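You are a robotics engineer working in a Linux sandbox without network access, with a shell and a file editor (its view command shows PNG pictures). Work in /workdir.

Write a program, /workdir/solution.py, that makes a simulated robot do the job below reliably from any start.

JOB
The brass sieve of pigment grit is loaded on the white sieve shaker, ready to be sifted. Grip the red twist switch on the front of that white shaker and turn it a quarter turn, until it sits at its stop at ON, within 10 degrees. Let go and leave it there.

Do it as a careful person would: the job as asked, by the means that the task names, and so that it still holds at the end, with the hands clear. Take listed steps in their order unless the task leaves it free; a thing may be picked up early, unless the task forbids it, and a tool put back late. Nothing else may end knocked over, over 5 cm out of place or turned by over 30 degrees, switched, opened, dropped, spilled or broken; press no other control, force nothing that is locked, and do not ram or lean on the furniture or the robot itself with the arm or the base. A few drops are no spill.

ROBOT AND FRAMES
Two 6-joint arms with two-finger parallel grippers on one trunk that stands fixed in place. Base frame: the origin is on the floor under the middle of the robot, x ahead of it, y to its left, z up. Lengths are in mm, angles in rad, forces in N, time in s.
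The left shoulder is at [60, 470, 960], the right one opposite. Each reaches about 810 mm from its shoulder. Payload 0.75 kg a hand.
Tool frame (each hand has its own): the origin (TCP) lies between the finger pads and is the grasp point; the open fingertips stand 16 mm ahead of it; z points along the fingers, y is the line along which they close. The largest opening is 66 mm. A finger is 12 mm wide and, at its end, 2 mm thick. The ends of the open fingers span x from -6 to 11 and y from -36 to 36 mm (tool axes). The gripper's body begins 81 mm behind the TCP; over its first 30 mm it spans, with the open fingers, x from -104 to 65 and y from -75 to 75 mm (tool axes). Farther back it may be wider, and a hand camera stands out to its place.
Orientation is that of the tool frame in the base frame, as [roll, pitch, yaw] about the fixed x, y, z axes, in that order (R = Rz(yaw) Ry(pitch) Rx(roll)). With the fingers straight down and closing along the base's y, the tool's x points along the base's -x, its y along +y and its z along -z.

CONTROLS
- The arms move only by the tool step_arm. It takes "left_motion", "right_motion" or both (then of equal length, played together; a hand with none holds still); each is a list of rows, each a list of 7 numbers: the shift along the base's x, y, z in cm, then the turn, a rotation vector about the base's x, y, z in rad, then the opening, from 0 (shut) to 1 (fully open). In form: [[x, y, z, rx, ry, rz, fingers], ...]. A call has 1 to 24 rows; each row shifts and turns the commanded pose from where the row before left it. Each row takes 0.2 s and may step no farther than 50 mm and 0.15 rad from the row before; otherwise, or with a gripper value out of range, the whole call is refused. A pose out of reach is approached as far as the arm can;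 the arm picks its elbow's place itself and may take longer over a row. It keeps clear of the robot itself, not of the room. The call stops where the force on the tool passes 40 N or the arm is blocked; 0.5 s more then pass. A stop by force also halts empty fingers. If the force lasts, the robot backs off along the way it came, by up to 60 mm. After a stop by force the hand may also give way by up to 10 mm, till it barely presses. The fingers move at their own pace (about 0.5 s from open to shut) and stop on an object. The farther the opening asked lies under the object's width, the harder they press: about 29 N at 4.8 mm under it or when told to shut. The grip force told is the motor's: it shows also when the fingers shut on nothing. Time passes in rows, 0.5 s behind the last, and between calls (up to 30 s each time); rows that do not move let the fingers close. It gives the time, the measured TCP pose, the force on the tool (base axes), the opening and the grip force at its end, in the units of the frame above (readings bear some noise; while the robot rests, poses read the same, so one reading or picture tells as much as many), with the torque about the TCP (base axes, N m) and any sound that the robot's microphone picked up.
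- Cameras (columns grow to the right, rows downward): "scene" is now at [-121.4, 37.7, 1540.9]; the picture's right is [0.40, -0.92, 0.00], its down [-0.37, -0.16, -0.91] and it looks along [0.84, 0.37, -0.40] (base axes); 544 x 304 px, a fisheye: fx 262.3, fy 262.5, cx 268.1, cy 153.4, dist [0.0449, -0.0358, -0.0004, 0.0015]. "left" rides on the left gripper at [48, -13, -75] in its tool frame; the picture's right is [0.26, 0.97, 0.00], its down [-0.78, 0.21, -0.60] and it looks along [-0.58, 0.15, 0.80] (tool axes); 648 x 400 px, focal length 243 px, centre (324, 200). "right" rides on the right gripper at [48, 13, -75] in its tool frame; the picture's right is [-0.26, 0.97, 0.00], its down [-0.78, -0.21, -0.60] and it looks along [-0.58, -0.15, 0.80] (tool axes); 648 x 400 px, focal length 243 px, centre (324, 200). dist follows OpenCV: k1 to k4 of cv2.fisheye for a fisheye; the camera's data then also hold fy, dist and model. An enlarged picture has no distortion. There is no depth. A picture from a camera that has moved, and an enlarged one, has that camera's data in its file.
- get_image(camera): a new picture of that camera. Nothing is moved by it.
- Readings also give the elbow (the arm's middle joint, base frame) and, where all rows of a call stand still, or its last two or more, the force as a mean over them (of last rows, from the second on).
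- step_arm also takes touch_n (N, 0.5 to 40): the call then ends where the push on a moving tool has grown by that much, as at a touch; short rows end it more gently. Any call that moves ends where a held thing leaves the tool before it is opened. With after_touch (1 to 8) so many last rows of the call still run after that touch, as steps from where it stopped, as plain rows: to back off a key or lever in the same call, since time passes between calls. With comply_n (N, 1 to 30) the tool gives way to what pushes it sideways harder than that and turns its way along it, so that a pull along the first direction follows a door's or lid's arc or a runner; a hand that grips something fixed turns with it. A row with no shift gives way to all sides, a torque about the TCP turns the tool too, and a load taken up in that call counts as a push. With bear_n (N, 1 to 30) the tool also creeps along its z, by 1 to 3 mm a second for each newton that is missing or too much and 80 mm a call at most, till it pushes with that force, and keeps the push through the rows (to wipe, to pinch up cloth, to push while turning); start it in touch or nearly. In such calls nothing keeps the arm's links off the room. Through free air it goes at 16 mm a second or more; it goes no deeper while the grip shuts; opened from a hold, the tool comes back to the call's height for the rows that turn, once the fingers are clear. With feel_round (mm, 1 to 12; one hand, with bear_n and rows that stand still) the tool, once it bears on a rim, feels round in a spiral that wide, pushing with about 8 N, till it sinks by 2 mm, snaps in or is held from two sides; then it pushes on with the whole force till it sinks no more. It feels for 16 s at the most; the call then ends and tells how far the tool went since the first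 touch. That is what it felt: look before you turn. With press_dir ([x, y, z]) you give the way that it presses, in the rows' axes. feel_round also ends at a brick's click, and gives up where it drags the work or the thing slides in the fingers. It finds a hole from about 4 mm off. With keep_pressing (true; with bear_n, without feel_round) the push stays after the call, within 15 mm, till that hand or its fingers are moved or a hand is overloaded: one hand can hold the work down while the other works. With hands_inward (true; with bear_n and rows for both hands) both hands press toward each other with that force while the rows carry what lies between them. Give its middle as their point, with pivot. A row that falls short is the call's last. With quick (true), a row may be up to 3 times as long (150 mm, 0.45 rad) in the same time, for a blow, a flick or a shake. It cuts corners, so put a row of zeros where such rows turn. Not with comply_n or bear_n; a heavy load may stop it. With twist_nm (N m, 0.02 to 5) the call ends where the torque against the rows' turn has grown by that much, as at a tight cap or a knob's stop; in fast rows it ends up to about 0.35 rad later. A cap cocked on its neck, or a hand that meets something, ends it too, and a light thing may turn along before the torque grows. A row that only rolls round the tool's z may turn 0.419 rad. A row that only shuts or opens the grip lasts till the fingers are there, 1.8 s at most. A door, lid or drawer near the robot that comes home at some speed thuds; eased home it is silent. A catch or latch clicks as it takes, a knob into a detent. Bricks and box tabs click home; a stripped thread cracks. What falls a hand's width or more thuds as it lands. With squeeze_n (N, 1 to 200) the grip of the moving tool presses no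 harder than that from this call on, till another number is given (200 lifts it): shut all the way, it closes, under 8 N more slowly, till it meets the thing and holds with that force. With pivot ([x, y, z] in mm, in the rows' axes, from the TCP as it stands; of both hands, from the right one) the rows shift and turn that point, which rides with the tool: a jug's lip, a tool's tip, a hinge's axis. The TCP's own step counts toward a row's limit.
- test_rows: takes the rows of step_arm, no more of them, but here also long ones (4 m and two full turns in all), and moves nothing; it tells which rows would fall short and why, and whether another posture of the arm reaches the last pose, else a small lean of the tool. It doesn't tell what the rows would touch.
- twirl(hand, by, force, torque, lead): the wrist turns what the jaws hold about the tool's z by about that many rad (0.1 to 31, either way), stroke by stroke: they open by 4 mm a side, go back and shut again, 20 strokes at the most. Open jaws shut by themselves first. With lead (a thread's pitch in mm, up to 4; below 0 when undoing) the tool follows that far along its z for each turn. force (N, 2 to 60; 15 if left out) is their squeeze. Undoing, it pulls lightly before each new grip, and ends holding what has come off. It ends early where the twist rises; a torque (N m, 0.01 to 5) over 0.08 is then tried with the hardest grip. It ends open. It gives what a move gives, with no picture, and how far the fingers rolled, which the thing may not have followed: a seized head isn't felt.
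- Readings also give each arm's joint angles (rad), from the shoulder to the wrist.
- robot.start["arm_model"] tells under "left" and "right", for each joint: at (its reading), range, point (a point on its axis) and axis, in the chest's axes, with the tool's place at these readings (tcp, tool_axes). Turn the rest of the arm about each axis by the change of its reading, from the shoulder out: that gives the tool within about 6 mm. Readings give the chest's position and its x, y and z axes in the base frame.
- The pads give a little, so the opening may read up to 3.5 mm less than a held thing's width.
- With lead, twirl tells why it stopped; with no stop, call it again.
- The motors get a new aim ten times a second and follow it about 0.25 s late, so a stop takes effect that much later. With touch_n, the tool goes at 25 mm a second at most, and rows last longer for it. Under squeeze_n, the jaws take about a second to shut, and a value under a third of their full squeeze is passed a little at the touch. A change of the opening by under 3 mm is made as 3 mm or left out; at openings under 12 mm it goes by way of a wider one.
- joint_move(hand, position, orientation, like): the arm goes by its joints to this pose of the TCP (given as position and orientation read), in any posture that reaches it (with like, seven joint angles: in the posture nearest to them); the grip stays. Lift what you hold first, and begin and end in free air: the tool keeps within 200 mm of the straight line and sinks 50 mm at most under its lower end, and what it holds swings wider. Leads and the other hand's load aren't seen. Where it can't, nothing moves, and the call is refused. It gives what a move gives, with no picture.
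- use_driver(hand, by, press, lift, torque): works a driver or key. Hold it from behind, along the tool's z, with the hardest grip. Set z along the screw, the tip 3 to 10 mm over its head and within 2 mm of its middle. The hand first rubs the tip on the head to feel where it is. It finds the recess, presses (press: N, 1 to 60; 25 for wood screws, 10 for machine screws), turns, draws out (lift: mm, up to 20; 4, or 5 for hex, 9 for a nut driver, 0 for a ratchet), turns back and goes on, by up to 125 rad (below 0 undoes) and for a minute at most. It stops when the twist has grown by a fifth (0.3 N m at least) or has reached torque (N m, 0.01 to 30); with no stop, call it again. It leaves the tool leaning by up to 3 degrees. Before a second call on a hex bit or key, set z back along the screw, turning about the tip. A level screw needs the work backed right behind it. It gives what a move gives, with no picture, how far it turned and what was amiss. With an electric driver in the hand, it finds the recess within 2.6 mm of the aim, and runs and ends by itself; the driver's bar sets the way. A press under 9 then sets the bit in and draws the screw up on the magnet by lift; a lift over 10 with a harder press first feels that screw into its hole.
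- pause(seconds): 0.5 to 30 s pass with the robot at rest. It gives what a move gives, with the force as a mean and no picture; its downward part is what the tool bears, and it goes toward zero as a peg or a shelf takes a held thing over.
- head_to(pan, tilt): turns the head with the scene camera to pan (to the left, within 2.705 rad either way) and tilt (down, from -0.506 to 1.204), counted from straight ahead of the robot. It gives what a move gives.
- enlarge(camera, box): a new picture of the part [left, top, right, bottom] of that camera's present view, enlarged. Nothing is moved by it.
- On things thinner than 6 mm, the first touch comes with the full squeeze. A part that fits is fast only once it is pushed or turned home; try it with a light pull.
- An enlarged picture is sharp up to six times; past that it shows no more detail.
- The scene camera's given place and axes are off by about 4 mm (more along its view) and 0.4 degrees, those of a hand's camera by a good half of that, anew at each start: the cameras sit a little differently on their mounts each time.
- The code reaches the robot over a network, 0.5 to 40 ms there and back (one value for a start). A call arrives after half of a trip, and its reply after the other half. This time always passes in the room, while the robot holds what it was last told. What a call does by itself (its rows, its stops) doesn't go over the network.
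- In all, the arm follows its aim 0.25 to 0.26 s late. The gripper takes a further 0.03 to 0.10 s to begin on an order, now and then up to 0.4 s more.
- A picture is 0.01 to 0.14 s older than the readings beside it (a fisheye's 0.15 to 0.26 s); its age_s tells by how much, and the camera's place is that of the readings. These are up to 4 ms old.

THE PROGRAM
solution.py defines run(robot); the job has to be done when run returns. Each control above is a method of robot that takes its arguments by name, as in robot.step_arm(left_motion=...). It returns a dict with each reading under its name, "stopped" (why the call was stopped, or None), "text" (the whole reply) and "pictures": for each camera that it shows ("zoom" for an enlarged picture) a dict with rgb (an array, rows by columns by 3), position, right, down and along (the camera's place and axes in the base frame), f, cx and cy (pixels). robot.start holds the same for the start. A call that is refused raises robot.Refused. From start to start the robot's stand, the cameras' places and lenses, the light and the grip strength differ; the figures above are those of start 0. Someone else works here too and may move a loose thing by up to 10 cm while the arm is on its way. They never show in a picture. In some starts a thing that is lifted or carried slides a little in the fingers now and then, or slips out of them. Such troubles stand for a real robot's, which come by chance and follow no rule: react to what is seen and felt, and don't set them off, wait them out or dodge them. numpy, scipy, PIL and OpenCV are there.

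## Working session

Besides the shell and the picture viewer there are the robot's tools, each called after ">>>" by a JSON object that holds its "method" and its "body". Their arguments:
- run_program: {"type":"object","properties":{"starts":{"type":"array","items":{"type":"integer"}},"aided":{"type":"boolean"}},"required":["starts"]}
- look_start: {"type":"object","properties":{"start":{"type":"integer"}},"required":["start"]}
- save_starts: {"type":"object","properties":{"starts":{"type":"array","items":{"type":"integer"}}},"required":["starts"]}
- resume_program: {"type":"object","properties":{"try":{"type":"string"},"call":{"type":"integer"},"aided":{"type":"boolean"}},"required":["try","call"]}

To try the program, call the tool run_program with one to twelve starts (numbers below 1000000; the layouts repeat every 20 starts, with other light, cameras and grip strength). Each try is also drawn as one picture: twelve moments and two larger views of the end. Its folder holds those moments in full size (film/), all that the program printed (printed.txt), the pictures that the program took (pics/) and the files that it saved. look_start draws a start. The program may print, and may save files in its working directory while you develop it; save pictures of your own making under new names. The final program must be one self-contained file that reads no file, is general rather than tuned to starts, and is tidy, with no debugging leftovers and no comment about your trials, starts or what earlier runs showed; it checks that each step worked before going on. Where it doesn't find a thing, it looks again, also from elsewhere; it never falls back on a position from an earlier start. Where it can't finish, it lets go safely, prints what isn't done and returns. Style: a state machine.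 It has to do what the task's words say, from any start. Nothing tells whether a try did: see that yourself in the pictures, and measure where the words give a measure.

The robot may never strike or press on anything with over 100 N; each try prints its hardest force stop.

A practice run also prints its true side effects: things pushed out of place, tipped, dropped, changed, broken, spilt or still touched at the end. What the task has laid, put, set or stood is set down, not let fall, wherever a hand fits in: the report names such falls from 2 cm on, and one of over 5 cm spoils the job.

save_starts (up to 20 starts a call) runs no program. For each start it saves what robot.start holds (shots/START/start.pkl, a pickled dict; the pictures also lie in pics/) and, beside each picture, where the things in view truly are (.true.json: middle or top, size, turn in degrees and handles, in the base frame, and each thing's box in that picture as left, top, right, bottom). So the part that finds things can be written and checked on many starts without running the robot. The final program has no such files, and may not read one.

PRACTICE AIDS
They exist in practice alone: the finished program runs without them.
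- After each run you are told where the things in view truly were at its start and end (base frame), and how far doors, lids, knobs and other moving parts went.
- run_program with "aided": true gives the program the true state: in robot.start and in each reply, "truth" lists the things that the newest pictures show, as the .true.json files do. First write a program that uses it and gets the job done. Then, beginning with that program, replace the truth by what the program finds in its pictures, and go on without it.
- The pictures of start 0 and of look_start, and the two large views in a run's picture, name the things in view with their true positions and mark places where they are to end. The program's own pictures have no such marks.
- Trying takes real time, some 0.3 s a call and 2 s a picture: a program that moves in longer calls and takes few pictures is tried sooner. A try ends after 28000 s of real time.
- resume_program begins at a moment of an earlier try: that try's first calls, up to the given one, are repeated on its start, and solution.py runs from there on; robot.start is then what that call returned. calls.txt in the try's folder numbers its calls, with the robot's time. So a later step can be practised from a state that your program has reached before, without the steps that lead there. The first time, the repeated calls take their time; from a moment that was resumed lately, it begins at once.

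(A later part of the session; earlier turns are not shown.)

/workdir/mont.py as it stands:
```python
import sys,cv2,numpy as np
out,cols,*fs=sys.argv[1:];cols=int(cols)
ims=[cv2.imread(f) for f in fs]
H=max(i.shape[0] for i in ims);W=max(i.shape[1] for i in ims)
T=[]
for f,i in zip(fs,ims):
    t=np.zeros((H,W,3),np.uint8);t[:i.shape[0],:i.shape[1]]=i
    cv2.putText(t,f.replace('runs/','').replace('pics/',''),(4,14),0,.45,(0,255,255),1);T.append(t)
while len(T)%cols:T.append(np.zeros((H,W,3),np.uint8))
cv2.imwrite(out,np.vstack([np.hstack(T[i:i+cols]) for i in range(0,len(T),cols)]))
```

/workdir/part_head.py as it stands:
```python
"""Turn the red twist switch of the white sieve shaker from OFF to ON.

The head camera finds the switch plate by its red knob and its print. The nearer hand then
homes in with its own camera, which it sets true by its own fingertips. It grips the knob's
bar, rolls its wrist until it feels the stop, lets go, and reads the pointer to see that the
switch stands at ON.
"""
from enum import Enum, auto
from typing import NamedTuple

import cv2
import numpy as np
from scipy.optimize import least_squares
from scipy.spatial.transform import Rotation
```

View /workdir/runs/015_start2041/film.png

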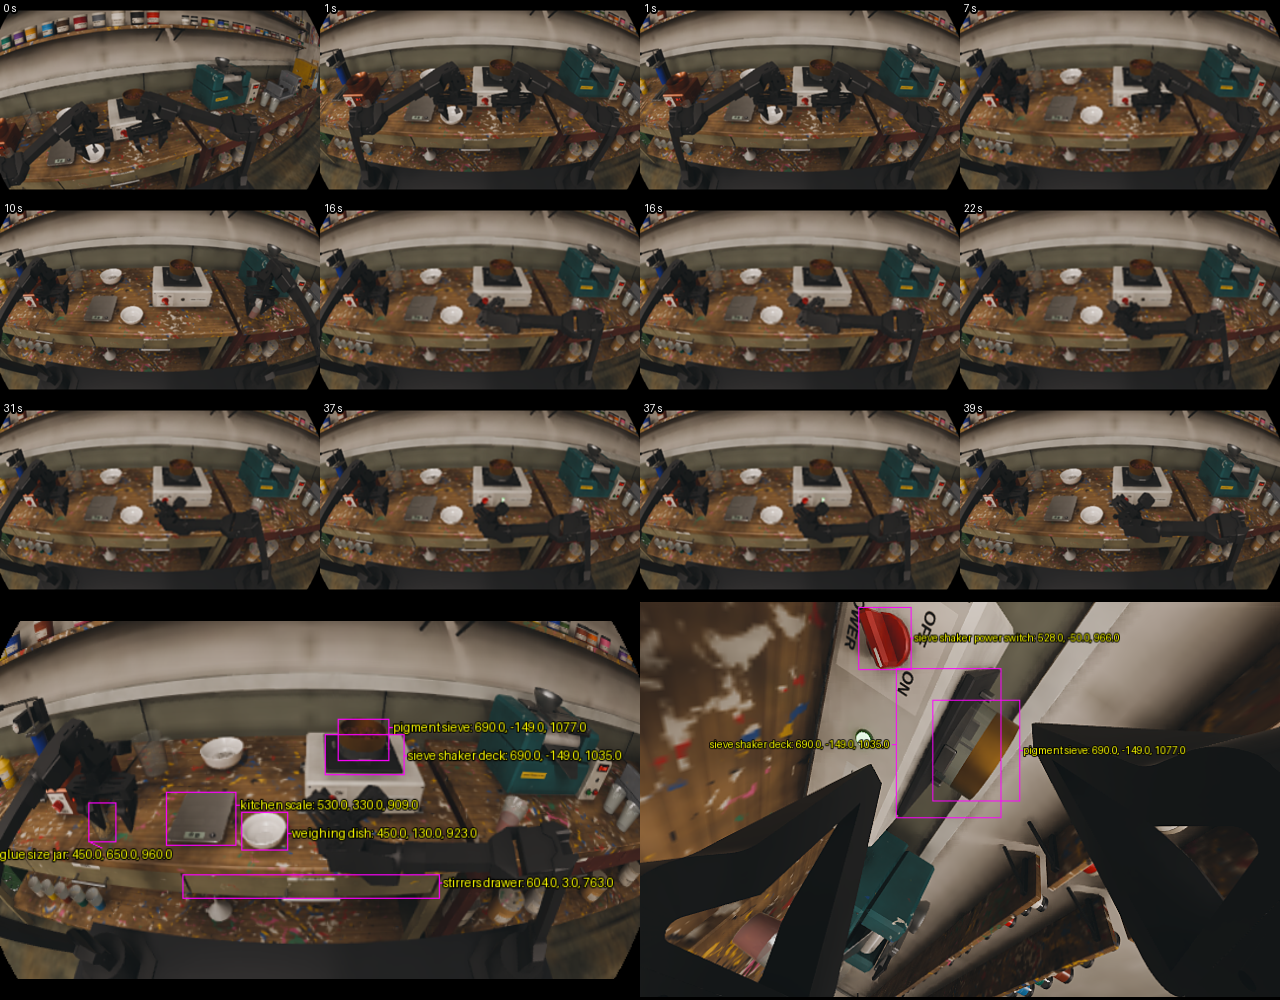

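```bash
cd /workdir && python mont.py /tmp/m2041.png 3 runs/015_start2041/pics/003_zoom.png runs/015_start2041/pics/004_zoom.png runs/015_start2041/pics/005_zoom.png runs/015_start2041/pics/006_zoom.png runs/015_start2041/pics/012_zoom.png runs/015_start2041/pics/037_zoom.png && echo ok
```

```text
ok
```

View /tmp/m2041.png

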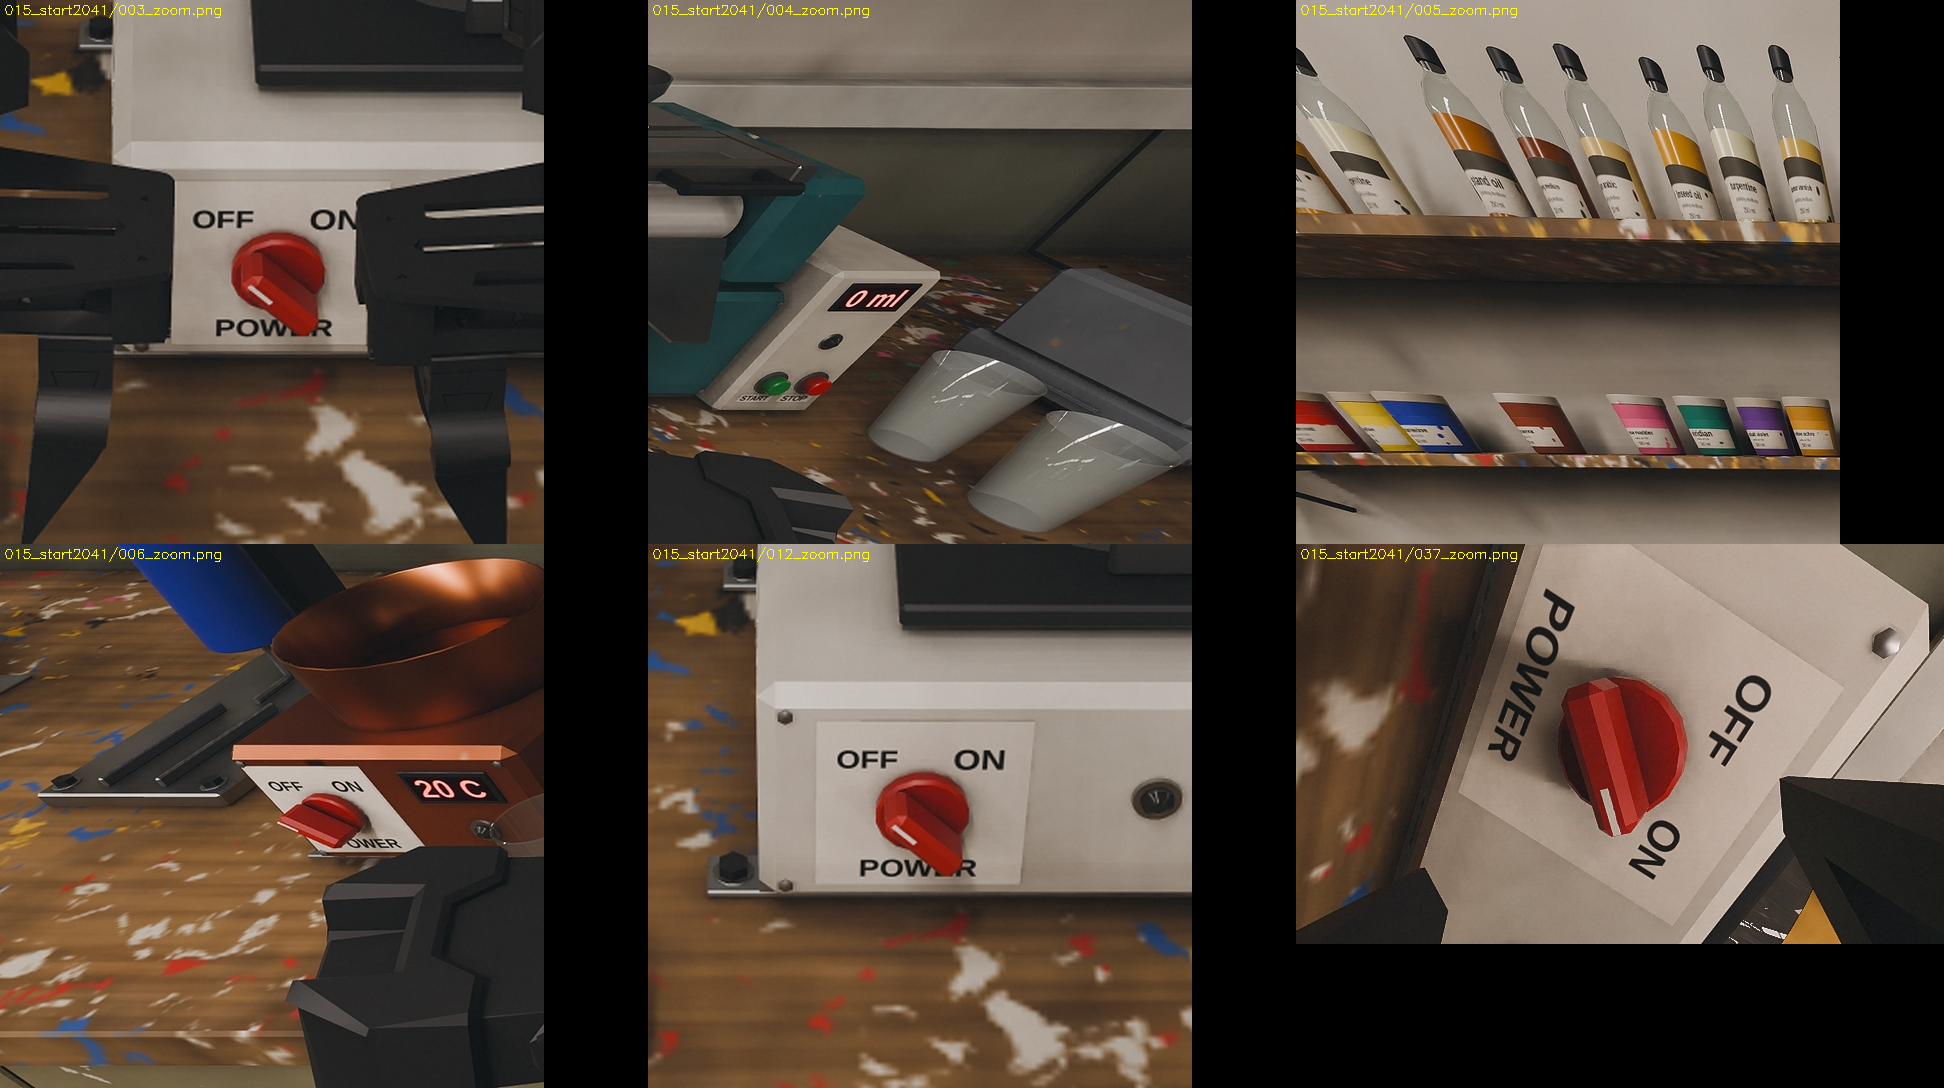

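>>> {"method": "run_program", "body": {"starts": [130012,241013,352014,463015,574016,685017,796018,807019,918000,29001,777783,999986]}}

```text
start 130012: the program ran to its end; ended at 32 s after 27 calls; force stops 0; side effects: none; picture: runs/016_start130012/film.png
truly, at the start (base frame, mm): sieve shaker power switch middle [528.0, 0.0, 966.0], turned to 0.0 degrees (shut 0.0, open 90.0); weighing dish middle [450.0, 180.0, 923.0], turned 90.0 degrees; pigment sieve middle [690.0, -100.0, 1077.0], turned 90.0 degrees; sieve shaker deck middle [690.0, -100.0, 1035.0], slid to 0.0 (shut -12.0, open 12.0); kitchen scale middle [530.0, 380.0, 909.0], turned -90.0 degrees
truly, at the end (base frame, mm): sieve shaker power switch middle [528.0, 0.0, 966.0], turned to 90.0 degrees (shut 0.0, open 90.0); weighing dish middle [450.0, 180.0, 923.0], turned 90.0 degrees; pigment sieve middle [690.0, -99.0, 1077.0], turned 90.0 degrees; sieve shaker deck middle [690.0, -99.0, 1035.0], slid to -0.8 (shut -12.0, open 12.0); kitchen scale middle [530.0, 380.0, 909.0], turned -90.0 degrees; stirrers drawer middle [604.0, 54.0, 763.0], slid to 0.0 (shut 0.0, open 371.0); glue size jar middle [450.0, 700.0, 960.0], turned 90.0 degrees
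truly, parts that move: sieve shaker power switch turns from 0 (shut) to 90 (open) degrees: 0 at the start, 0 to 90 on the way, 90 at the end; sieve shaker deck slides from -12 (shut) to 12 (open) mm: 0 at the start, -3 to 2.8 on the way, -0.8 at the end; stirrers drawer slides from 0 (shut) to 371 (open) mm: 0 at the start, 0 to 0 on the way, 0 at the end
Done: the switch stands 0 degrees from its stop at ON.

start 241013: the program ran to its end; ended at 32 s after 27 calls; force stops 0; side effects: none; picture: runs/016_start241013/film.png
truly, at the start (base frame, mm): sieve shaker power switch middle [528.0, 0.0, 966.0], turned to 0.0 degrees (shut 0.0, open 90.0); weighing dish middle [450.0, 180.0, 923.0], turned 90.0 degrees; kitchen scale middle [530.0, 380.0, 909.0], turned -90.0 degrees; pigment sieve middle [690.0, -100.0, 1077.0], turned 90.0 degrees; sieve shaker deck middle [690.0, -100.0, 1035.0], slid to 0.0 (shut -12.0, open 12.0)
truly, at the end (base frame, mm): sieve shaker power switch middle [528.0, 0.0, 966.0], turned to 90.0 degrees (shut 0.0, open 90.0); weighing dish middle [450.0, 180.0, 923.0], turned 90.0 degrees; pigment sieve middle [690.0, -102.0, 1077.0], turned 90.0 degrees; sieve shaker deck middle [690.0, -102.0, 1035.0], slid to 1.8 (shut -12.0, open 12.0); kitchen scale middle [530.0, 380.0, 909.0], turned -90.0 degrees; stirrers drawer middle [604.0, 53.0, 763.0], slid to 0.0 (shut 0.0, open 371.0); glue size jar middle [450.0, 700.0, 960.0], turned 90.0 degrees
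truly, parts that move: sieve shaker power switch turns from 0 (shut) to 90 (open) degrees: 0 at the start, 0 to 90 on the way, 90 at the end; sieve shaker deck slides from -12 (shut) to 12 (open) mm: 0 at the start, -2.5 to 2.8 on the way, 1.8 at the end; stirrers drawer slides from 0 (shut) to 371 (open) mm: 0 at the start, 0 to 0 on the way, 0 at the end
Done: the switch stands 0 degrees from its stop at ON.

start 352014: the program ran to its end; ended at 32 s after 27 calls; force stops 0; side effects: none; picture: runs/016_start352014/film.png
truly, at the start (base frame, mm): sieve shaker power switch middle [528.0, 0.0, 966.0], turned to 0.0 degrees (shut 0.0, open 90.0); weighing dish middle [450.0, 180.0, 923.0], turned 90.0 degrees; kitchen scale middle [530.0, 380.0, 909.0], turned -90.0 degrees; pigment sieve middle [690.0, -100.0, 1077.0], turned 90.0 degrees; sieve shaker deck middle [690.0, -100.0, 1035.0], slid to 0.0 (shut -12.0, open 12.0); stirrers drawer middle [604.0, 53.0, 763.0], slid to 0.0 (shut 0.0, open 371.0)
truly, at the end (base frame, mm): sieve shaker power switch middle [528.0, 0.0, 966.0], turned to 90.0 degrees (shut 0.0, open 90.0); weighing dish middle [450.0, 180.0, 923.0], turned 90.0 degrees; pigment sieve middle [690.0, -98.0, 1077.0], turned 90.0 degrees; sieve shaker deck middle [690.0, -98.0, 1035.0], slid to -2.5 (shut -12.0, open 12.0); kitchen scale middle [530.0, 380.0, 909.0], turned -90.0 degrees; stirrers drawer middle [604.0, 53.0, 763.0], slid to 0.0 (shut 0.0, open 371.0); glue size jar middle [450.0, 700.0, 960.0], turned 90.0 degrees
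truly, parts that move: sieve shaker power switch turns from 0 (shut) to 90 (open) degrees: 0 at the start, 0 to 90 on the way, 90 at the end; sieve shaker deck slides from -12 (shut) to 12 (open) mm: 0 at the start, -3 to 2.3 on the way, -2.5 at the end; stirrers drawer slides from 0 (shut) to 371 (open) mm: 0 at the start, 0 to 0 on the way, 0 at the end; kitchen scale tare button slides from 0 (shut) to 2 (open) mm: -0 at the start, -0 to -0 on the way, -0 at the end
Done: the switch stands 0 degrees from its stop at ON.

start 463015: the program ran to its end; ended at 30 s after 27 calls; force stops 0; side effects: none; picture: runs/016_start463015/film.png
truly, at the start (base frame, mm): sieve shaker power switch middle [528.0, 0.0, 966.0], turned to 0.0 degrees (shut 0.0, open 90.0); weighing dish middle [450.0, 180.0, 923.0], turned 90.0 degrees; kitchen scale middle [530.0, 380.0, 909.0], turned -90.0 degrees; pigment sieve middle [690.0, -100.0, 1077.0], turned 90.0 degrees; sieve shaker deck middle [690.0, -100.0, 1035.0], slid to 0.0 (shut -12.0, open 12.0)
truly, at the end (base frame, mm): sieve shaker power switch middle [528.0, 0.0, 966.0], turned to 90.0 degrees (shut 0.0, open 90.0); weighing dish middle [450.0, 180.0, 923.0], turned 90.0 degrees; pigment sieve middle [690.0, -97.0, 1077.0], turned 90.0 degrees; sieve shaker deck middle [690.0, -97.0, 1035.0], slid to -2.9 (shut -12.0, open 12.0); kitchen scale middle [530.0, 380.0, 909.0], turned -90.0 degrees; stirrers drawer middle [604.0, 53.0, 763.0], slid to 0.0 (shut 0.0, open 371.0); glue size jar middle [450.0, 700.0, 960.0], turned 90.0 degrees
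truly, parts that move: sieve shaker power switch turns from 0 (shut) to 90 (open) degrees: 0 at the start, 0 to 90 on the way, 90 at the end; sieve shaker deck slides from -12 (shut) to 12 (open) mm: 0 at the start, -3 to 2.8 on the way, -2.9 at the end; stirrers drawer slides from 0 (shut) to 371 (open) mm: 0 at the start, 0 to 0 on the way, 0 at the end; kitchen scale tare button slides from 0 (shut) to 2 (open) mm: -0 at the start, -0 to -0 on the way, -0 at the end
Done: the switch stands 0 degrees from its stop at ON.

start 574016: the program ran to its end; ended at 32 s after 27 calls; force stops 0; side effects: none; picture: runs/016_start574016/film.png
truly, at the start (base frame, mm): sieve shaker power switch middle [528.0, 0.0, 966.0], turned to 0.0 degrees (shut 0.0, open 90.0); weighing dish middle [450.0, 180.0, 923.0], turned 90.0 degrees; kitchen scale tare button middle [444.0, 325.0, 919.0], slid to -0.0 (shut 0.0, open 2.0); kitchen scale middle [530.0, 380.0, 909.0], turned -90.0 degrees; pigment sieve middle [690.0, -100.0, 1077.0], turned 90.0 degrees; sieve shaker deck middle [690.0, -100.0, 1035.0], slid to 0.0 (shut -12.0, open 12.0)
truly, at the end (base frame, mm): sieve shaker power switch middle [528.0, 0.0, 966.0], turned to 90.0 degrees (shut 0.0, open 90.0); weighing dish middle [450.0, 180.0, 923.0], turned 90.0 degrees; kitchen scale tare button middle [444.0, 325.0, 919.0], slid to -0.0 (shut 0.0, open 2.0); pigment sieve middle [690.0, -103.0, 1077.0], turned 90.0 degrees; sieve shaker deck middle [690.0, -103.0, 1035.0], slid to 2.8 (shut -12.0, open 12.0); kitchen scale middle [530.0, 380.0, 909.0], turned -90.0 degrees; stirrers drawer middle [604.0, 53.0, 763.0], slid to 0.0 (shut 0.0, open 371.0); glue size jar middle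 [450.0, 700.0, 960.0], turned 90.0 degrees
truly, parts that move: sieve shaker power switch turns from 0 (shut) to 90 (open) degrees: 0 at the start, 0 to 90 on the way, 90 at the end; kitchen scale tare button slides from 0 (shut) to 2 (open) mm: -0 at the start, -0 to -0 on the way, -0 at the end; sieve shaker deck slides from -12 (shut) to 12 (open) mm: 0 at the start, -2.9 to 3 on the way, 2.8 at the end; stirrers drawer slides from 0 (shut) to 371 (open) mm: 0 at the start, 0 to 0 on the way, 0 at the end
Done: the switch stands 0 degrees from its stop at ON.

start 685017: the program ran to its end; ended at 31 s after 27 calls; force stops 0; side effects: none; picture: runs/016_start685017/film.png
truly, at the start (base frame, mm): sieve shaker power switch middle [528.0, 0.0, 966.0], turned to 0.0 degrees (shut 0.0, open 90.0); weighing dish middle [450.0, 180.0, 923.0], turned 90.0 degrees; kitchen scale middle [530.0, 380.0, 909.0], turned -90.0 degrees; pigment sieve middle [690.0, -100.0, 1077.0], turned 90.0 degrees; sieve shaker deck middle [690.0, -100.0, 1035.0], slid to 0.0 (shut -12.0, open 12.0)
truly, at the end (base frame, mm): sieve shaker power switch middle [528.0, 0.0, 966.0], turned to 90.0 degrees (shut 0.0, open 90.0); weighing dish middle [450.0, 180.0, 923.0], turned 90.0 degrees; pigment sieve middle [690.0, -98.0, 1077.0], turned 90.0 degrees; sieve shaker deck middle [690.0, -98.0, 1035.0], slid to -1.8 (shut -12.0, open 12.0); kitchen scale middle [530.0, 380.0, 909.0], turned -90.0 degrees; stirrers drawer middle [604.0, 53.0, 763.0], slid to 0.0 (shut 0.0, open 371.0); glue size jar middle [450.0, 700.0, 960.0], turned 90.0 degrees
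truly, parts that move: sieve shaker power switch turns from 0 (shut) to 90 (open) degrees: 0 at the start, 0 to 90 on the way, 90 at the end; sieve shaker deck slides from -12 (shut) to 12 (open) mm: 0 at the start, -3 to 2.9 on the way, -1.8 at the end; stirrers drawer slides from 0 (shut) to 371 (open) mm: 0 at the start, 0 to 0 on the way, 0 at the end; kitchen scale tare button slides from 0 (shut) to 2 (open) mm: -0 at the start, -0 to -0 on the way, -0 at the end
Done: the switch stands 0 degrees from its stop at ON.

start 796018: the program ran to its end; ended at 32 s after 27 calls; force stops 0; side effects: none; picture: runs/016_start796018/film.png
truly, at the start (base frame, mm): sieve shaker power switch middle [528.0, 0.0, 966.0], turned to 0.0 degrees (shut 0.0, open 90.0); weighing dish middle [450.0, 180.0, 923.0], turned 90.0 degrees; kitchen scale middle [530.0, 380.0, 909.0], turned -90.0 degrees; pigment sieve middle [690.0, -100.0, 1077.0], turned 90.0 degrees; sieve shaker deck middle [690.0, -100.0, 1035.0], slid to 0.0 (shut -12.0, open 12.0)
truly, at the end (base frame, mm): sieve shaker power switch middle [528.0, 0.0, 966.0], turned to 89.8 degrees (shut 0.0, open 90.0); weighing dish middle [450.0, 180.0, 923.0], turned 90.0 degrees; pigment sieve middle [690.0, -97.0, 1077.0], turned 90.0 degrees; sieve shaker deck middle [690.0, -97.0, 1035.0], slid to -2.8 (shut -12.0, open 12.0); kitchen scale middle [530.0, 380.0, 909.0], turned -90.0 degrees; stirrers drawer middle [604.0, 53.0, 763.0], slid to 0.0 (shut 0.0, open 371.0); glue size jar middle [450.0, 700.0, 960.0], turned 90.0 degrees
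truly, parts that move: sieve shaker power switch turns from 0 (shut) to 90 (open) degrees: 0 at the start, 0 to 90 on the way, 89.8 at the end; sieve shaker deck slides from -12 (shut) to 12 (open) mm: 0 at the start, -2.8 to 2.8 on the way, -2.8 at the end; stirrers drawer slides from 0 (shut) to 371 (open) mm: 0 at the start, 0 to 0 on the way, 0 at the end
Done: the switch stands 0 degrees from its stop at ON.

start 807019: the program ran to its end; ended at 32 s after 27 calls; force stops 0; side effects: none; picture: runs/016_start807019/film.png
truly, at the start (base frame, mm): sieve shaker power switch middle [528.0, 0.0, 966.0], turned to 0.0 degrees (shut 0.0, open 90.0); weighing dish middle [450.0, 180.0, 923.0], turned 90.0 degrees; kitchen scale tare button middle [444.0, 325.0, 919.0], slid to -0.0 (shut 0.0, open 2.0); pigment sieve middle [690.0, -100.0, 1077.0], turned 90.0 degrees; sieve shaker deck middle [690.0, -100.0, 1035.0], slid to 0.0 (shut -12.0, open 12.0); kitchen scale middle [530.0, 380.0, 909.0], turned -90.0 degrees; paste beaker middle [470.0, -550.0, 955.0], turned 90.0 degrees
truly, at the end (base frame, mm): sieve shaker power switch middle [528.0, 0.0, 966.0], turned to 90.0 degrees (shut 0.0, open 90.0); weighing dish middle [450.0, 180.0, 923.0], turned 90.0 degrees; pigment sieve middle [690.0, -102.0, 1077.0], turned 90.0 degrees; sieve shaker deck middle [690.0, -102.0, 1035.0], slid to 2.5 (shut -12.0, open 12.0); kitchen scale middle [530.0, 380.0, 909.0], turned -90.0 degrees; stirrers drawer middle [604.0, 53.0, 763.0], slid to 0.0 (shut 0.0, open 371.0); glue size jar middle [450.0, 700.0, 960.0], turned 90.0 degrees
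truly, parts that move: sieve shaker power switch turns from 0 (shut) to 90 (open) degrees: 0 at the start, 0 to 90 on the way, 90 at the end; kitchen scale tare button slides from 0 (shut) to 2 (open) mm: -0 at the start, -0 to -0 on the way, -0 at the end; sieve shaker deck slides from -12 (shut) to 12 (open) mm: 0 at the start, -3 to 3 on the way, 2.5 at the end; stirrers drawer slides from 0 (shut) to 371 (open) mm: 0 at the start, 0 to 0 on the way, 0 at the end
Done: the switch stands 0 degrees from its stop at ON.

start 918000: the program ran to its end; ended at 31 s after 27 calls; force stops 0; side effects: none; picture: runs/016_start918000/film.png
truly, at the start (base frame, mm): sieve shaker power switch middle [578.0, -50.0, 966.0], turned to 0.0 degrees (shut 0.0, open 90.0); weighing dish middle [500.0, 130.0, 923.0], turned 90.0 degrees; kitchen scale tare button middle [494.0, 275.0, 919.0], slid to -0.0 (shut 0.0, open 2.0); kitchen scale middle [580.0, 330.0, 909.0], turned -90.0 degrees; pigment sieve middle [740.0, -150.0, 1077.0], turned 90.0 degrees; sieve shaker deck middle [740.0, -150.0, 1035.0], slid to 0.0 (shut -12.0, open 12.0)
truly, at the end (base frame, mm): sieve shaker power switch middle [578.0, -50.0, 966.0], turned to 90.0 degrees (shut 0.0, open 90.0); weighing dish middle [500.0, 130.0, 923.0], turned 90.0 degrees; pigment sieve middle [740.0, -153.0, 1077.0], turned 90.0 degrees; sieve shaker deck middle [740.0, -153.0, 1035.0], slid to 2.8 (shut -12.0, open 12.0); kitchen scale tare button middle [494.0, 275.0, 919.0], slid to -0.0 (shut 0.0, open 2.0); stirrers drawer middle [654.0, 3.0, 763.0], slid to 0.0 (shut 0.0, open 371.0); kitchen scale middle [580.0, 330.0, 909.0], turned -90.0 degrees; glue size jar middle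 [500.0, 650.0, 960.0], turned 90.0 degrees
truly, parts that move: sieve shaker power switch turns from 0 (shut) to 90 (open) degrees: 0 at the start, 0 to 90 on the way, 90 at the end; kitchen scale tare button slides from 0 (shut) to 2 (open) mm: -0 at the start, -0 to -0 on the way, -0 at the end; sieve shaker deck slides from -12 (shut) to 12 (open) mm: 0 at the start, -2.8 to 2.8 on the way, 2.8 at the end; stirrers drawer slides from 0 (shut) to 371 (open) mm: 0 at the start, 0 to 0 on the way, 0 at the end
Done: the switch stands 0 degrees from its stop at ON.

start 29001: the program ran to its end; ended at 31 s after 27 calls; force stops 0; side effects: none; picture: runs/016_start29001/film.png
truly, at the start (base frame, mm): sieve shaker power switch middle [528.0, -50.0, 966.0], turned to 0.0 degrees (shut 0.0, open 90.0); weighing dish middle [450.0, 130.0, 923.0], turned 90.0 degrees; kitchen scale middle [530.0, 330.0, 909.0], turned -90.0 degrees; pigment sieve middle [690.0, -150.0, 1077.0], turned 90.0 degrees; sieve shaker deck middle [690.0, -150.0, 1035.0], slid to 0.0 (shut -12.0, open 12.0)
truly, at the end (base frame, mm): sieve shaker power switch middle [528.0, -50.0, 966.0], turned to 90.0 degrees (shut 0.0, open 90.0); weighing dish middle [450.0, 130.0, 923.0], turned 90.0 degrees; pigment sieve middle [690.0, -147.0, 1077.0], turned 90.0 degrees; sieve shaker deck middle [690.0, -147.0, 1035.0], slid to -3.0 (shut -12.0, open 12.0); kitchen scale middle [530.0, 330.0, 909.0], turned -90.0 degrees; stirrers drawer middle [604.0, 3.0, 763.0], slid to 0.0 (shut 0.0, open 371.0); glue size jar middle [450.0, 650.0, 960.0], turned 90.0 degrees
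truly, parts that move: sieve shaker power switch turns from 0 (shut) to 90 (open) degrees: 0 at the start, 0 to 90 on the way, 90 at the end; sieve shaker deck slides from -12 (shut) to 12 (open) mm: 0 at the start, -3 to 2.8 on the way, -3 at the end; stirrers drawer slides from 0 (shut) to 371 (open) mm: 0 at the start, 0 to 0 on the way, 0 at the end
Done: the switch stands 0 degrees from its stop at ON.

start 777783: the program ran to its end; ended at 32 s after 27 calls; force stops 0; side effects: none; picture: runs/016_start777783/film.png
truly, at the start (base frame, mm): sieve shaker power switch middle [578.0, -50.0, 966.0], turned to 0.0 degrees (shut 0.0, open 90.0); weighing dish middle [500.0, 130.0, 923.0], turned 90.0 degrees; kitchen scale middle [580.0, 330.0, 909.0], turned -90.0 degrees; pigment sieve middle [740.0, -150.0, 1077.0], turned 90.0 degrees
truly, at the end (base frame, mm): sieve shaker power switch middle [578.0, -50.0, 966.0], turned to 90.0 degrees (shut 0.0, open 90.0); weighing dish middle [500.0, 130.0, 923.0], turned 90.0 degrees; pigment sieve middle [740.0, -150.0, 1077.0], turned 90.0 degrees; sieve shaker deck middle [740.0, -151.0, 1035.0], slid to 1.0 (shut -12.0, open 12.0); stirrers drawer middle [654.0, 4.0, 763.0], slid to 0.0 (shut 0.0, open 371.0); kitchen scale middle [580.0, 330.0, 909.0], turned -90.0 degrees; glue size jar middle [500.0, 650.0, 960.0], turned 90.0 degrees
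truly, parts that move: sieve shaker power switch turns from 0 (shut) to 90 (open) degrees: 0 at the start, 0 to 90 on the way, 90 at the end; sieve shaker deck slides from -12 (shut) to 12 (open) mm: 0 at the start, -3 to 2.5 on the way, 1 at the end; stirrers drawer slides from 0 (shut) to 371 (open) mm: 0 at the start, 0 to 0 on the way, 0 at the end
Done: the switch stands 0 degrees from its stop at ON.

start 999986: the program ran to its end; ended at 31 s after 27 calls; force stops 0; side effects: none; picture: runs/016_start999986/film.png
truly, at the start (base frame, mm): sieve shaker power switch middle [578.0, -50.0, 966.0], turned to 0.0 degrees (shut 0.0, open 90.0); weighing dish middle [500.0, 130.0, 923.0], turned 90.0 degrees; kitchen scale tare button middle [494.0, 275.0, 919.0], slid to -0.0 (shut 0.0, open 2.0); kitchen scale middle [580.0, 330.0, 909.0], turned -90.0 degrees; pigment sieve middle [740.0, -150.0, 1077.0], turned 90.0 degrees; sieve shaker deck middle [740.0, -150.0, 1035.0], slid to 0.0 (shut -12.0, open 12.0)
truly, at the end (base frame, mm): sieve shaker power switch middle [578.0, -50.0, 966.0], turned to 90.0 degrees (shut 0.0, open 90.0); weighing dish middle [500.0, 130.0, 923.0], turned 90.0 degrees; pigment sieve middle [740.0, -147.0, 1077.0], turned 90.0 degrees; sieve shaker deck middle [740.0, -147.0, 1035.0], slid to -2.8 (shut -12.0, open 12.0); kitchen scale tare button middle [494.0, 275.0, 919.0], slid to -0.0 (shut 0.0, open 2.0); stirrers drawer middle [654.0, 3.0, 763.0], slid to 0.0 (shut 0.0, open 371.0); kitchen scale middle [580.0, 330.0, 909.0], turned -90.0 degrees; glue size jar middle [500.0, 650.0, 960.0], turned 90.0 degrees
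truly, parts that move: sieve shaker power switch turns from 0 (shut) to 90 (open) degrees: 0 at the start, 0 to 90 on the way, 90 at the end; kitchen scale tare button slides from 0 (shut) to 2 (open) mm: -0 at the start, -0 to -0 on the way, -0 at the end; sieve shaker deck slides from -12 (shut) to 12 (open) mm: 0 at the start, -2.9 to 1.7 on the way, -2.8 at the end; stirrers drawer slides from 0 (shut) to 371 (open) mm: 0 at the start, 0 to 0 on the way, 0 at the end
Done: the switch stands 0 degrees from its stop at ON.
```

View /workdir/runs/016_start999986/film.png

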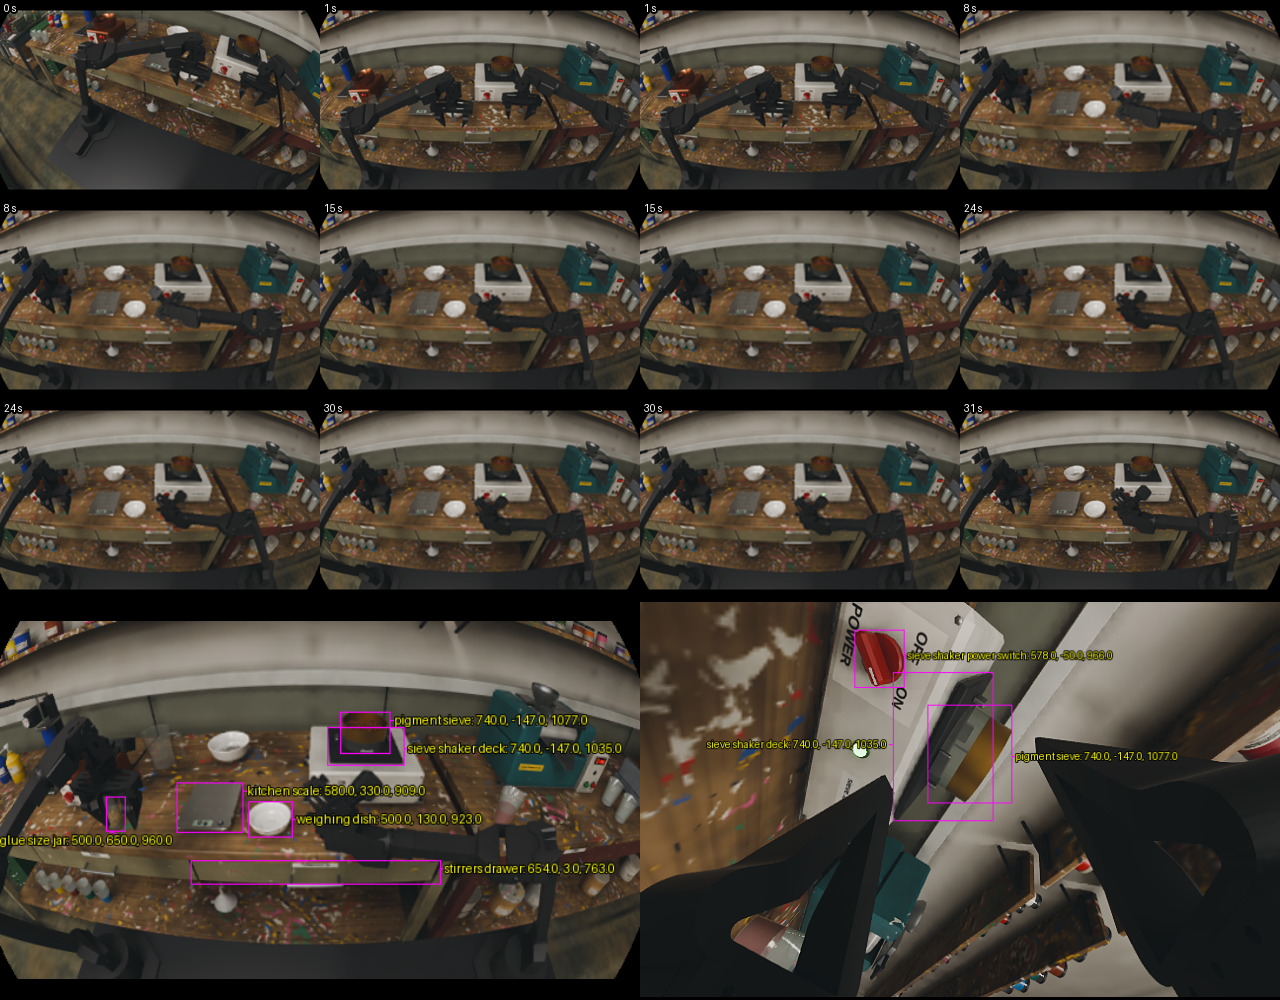

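```bash
cd /workdir && cat part_head.py part_vision.py part_motion.py | diff - solution.py && grep -nE "open\(|truth|pickle|imwrite|\.save" solution.py; cat runs/015_*/printed.txt runs/016_*/printed.txt | sort | uniq -c
```

```text
     24 Done: the switch stands 0 degrees from its stop at ON.
```

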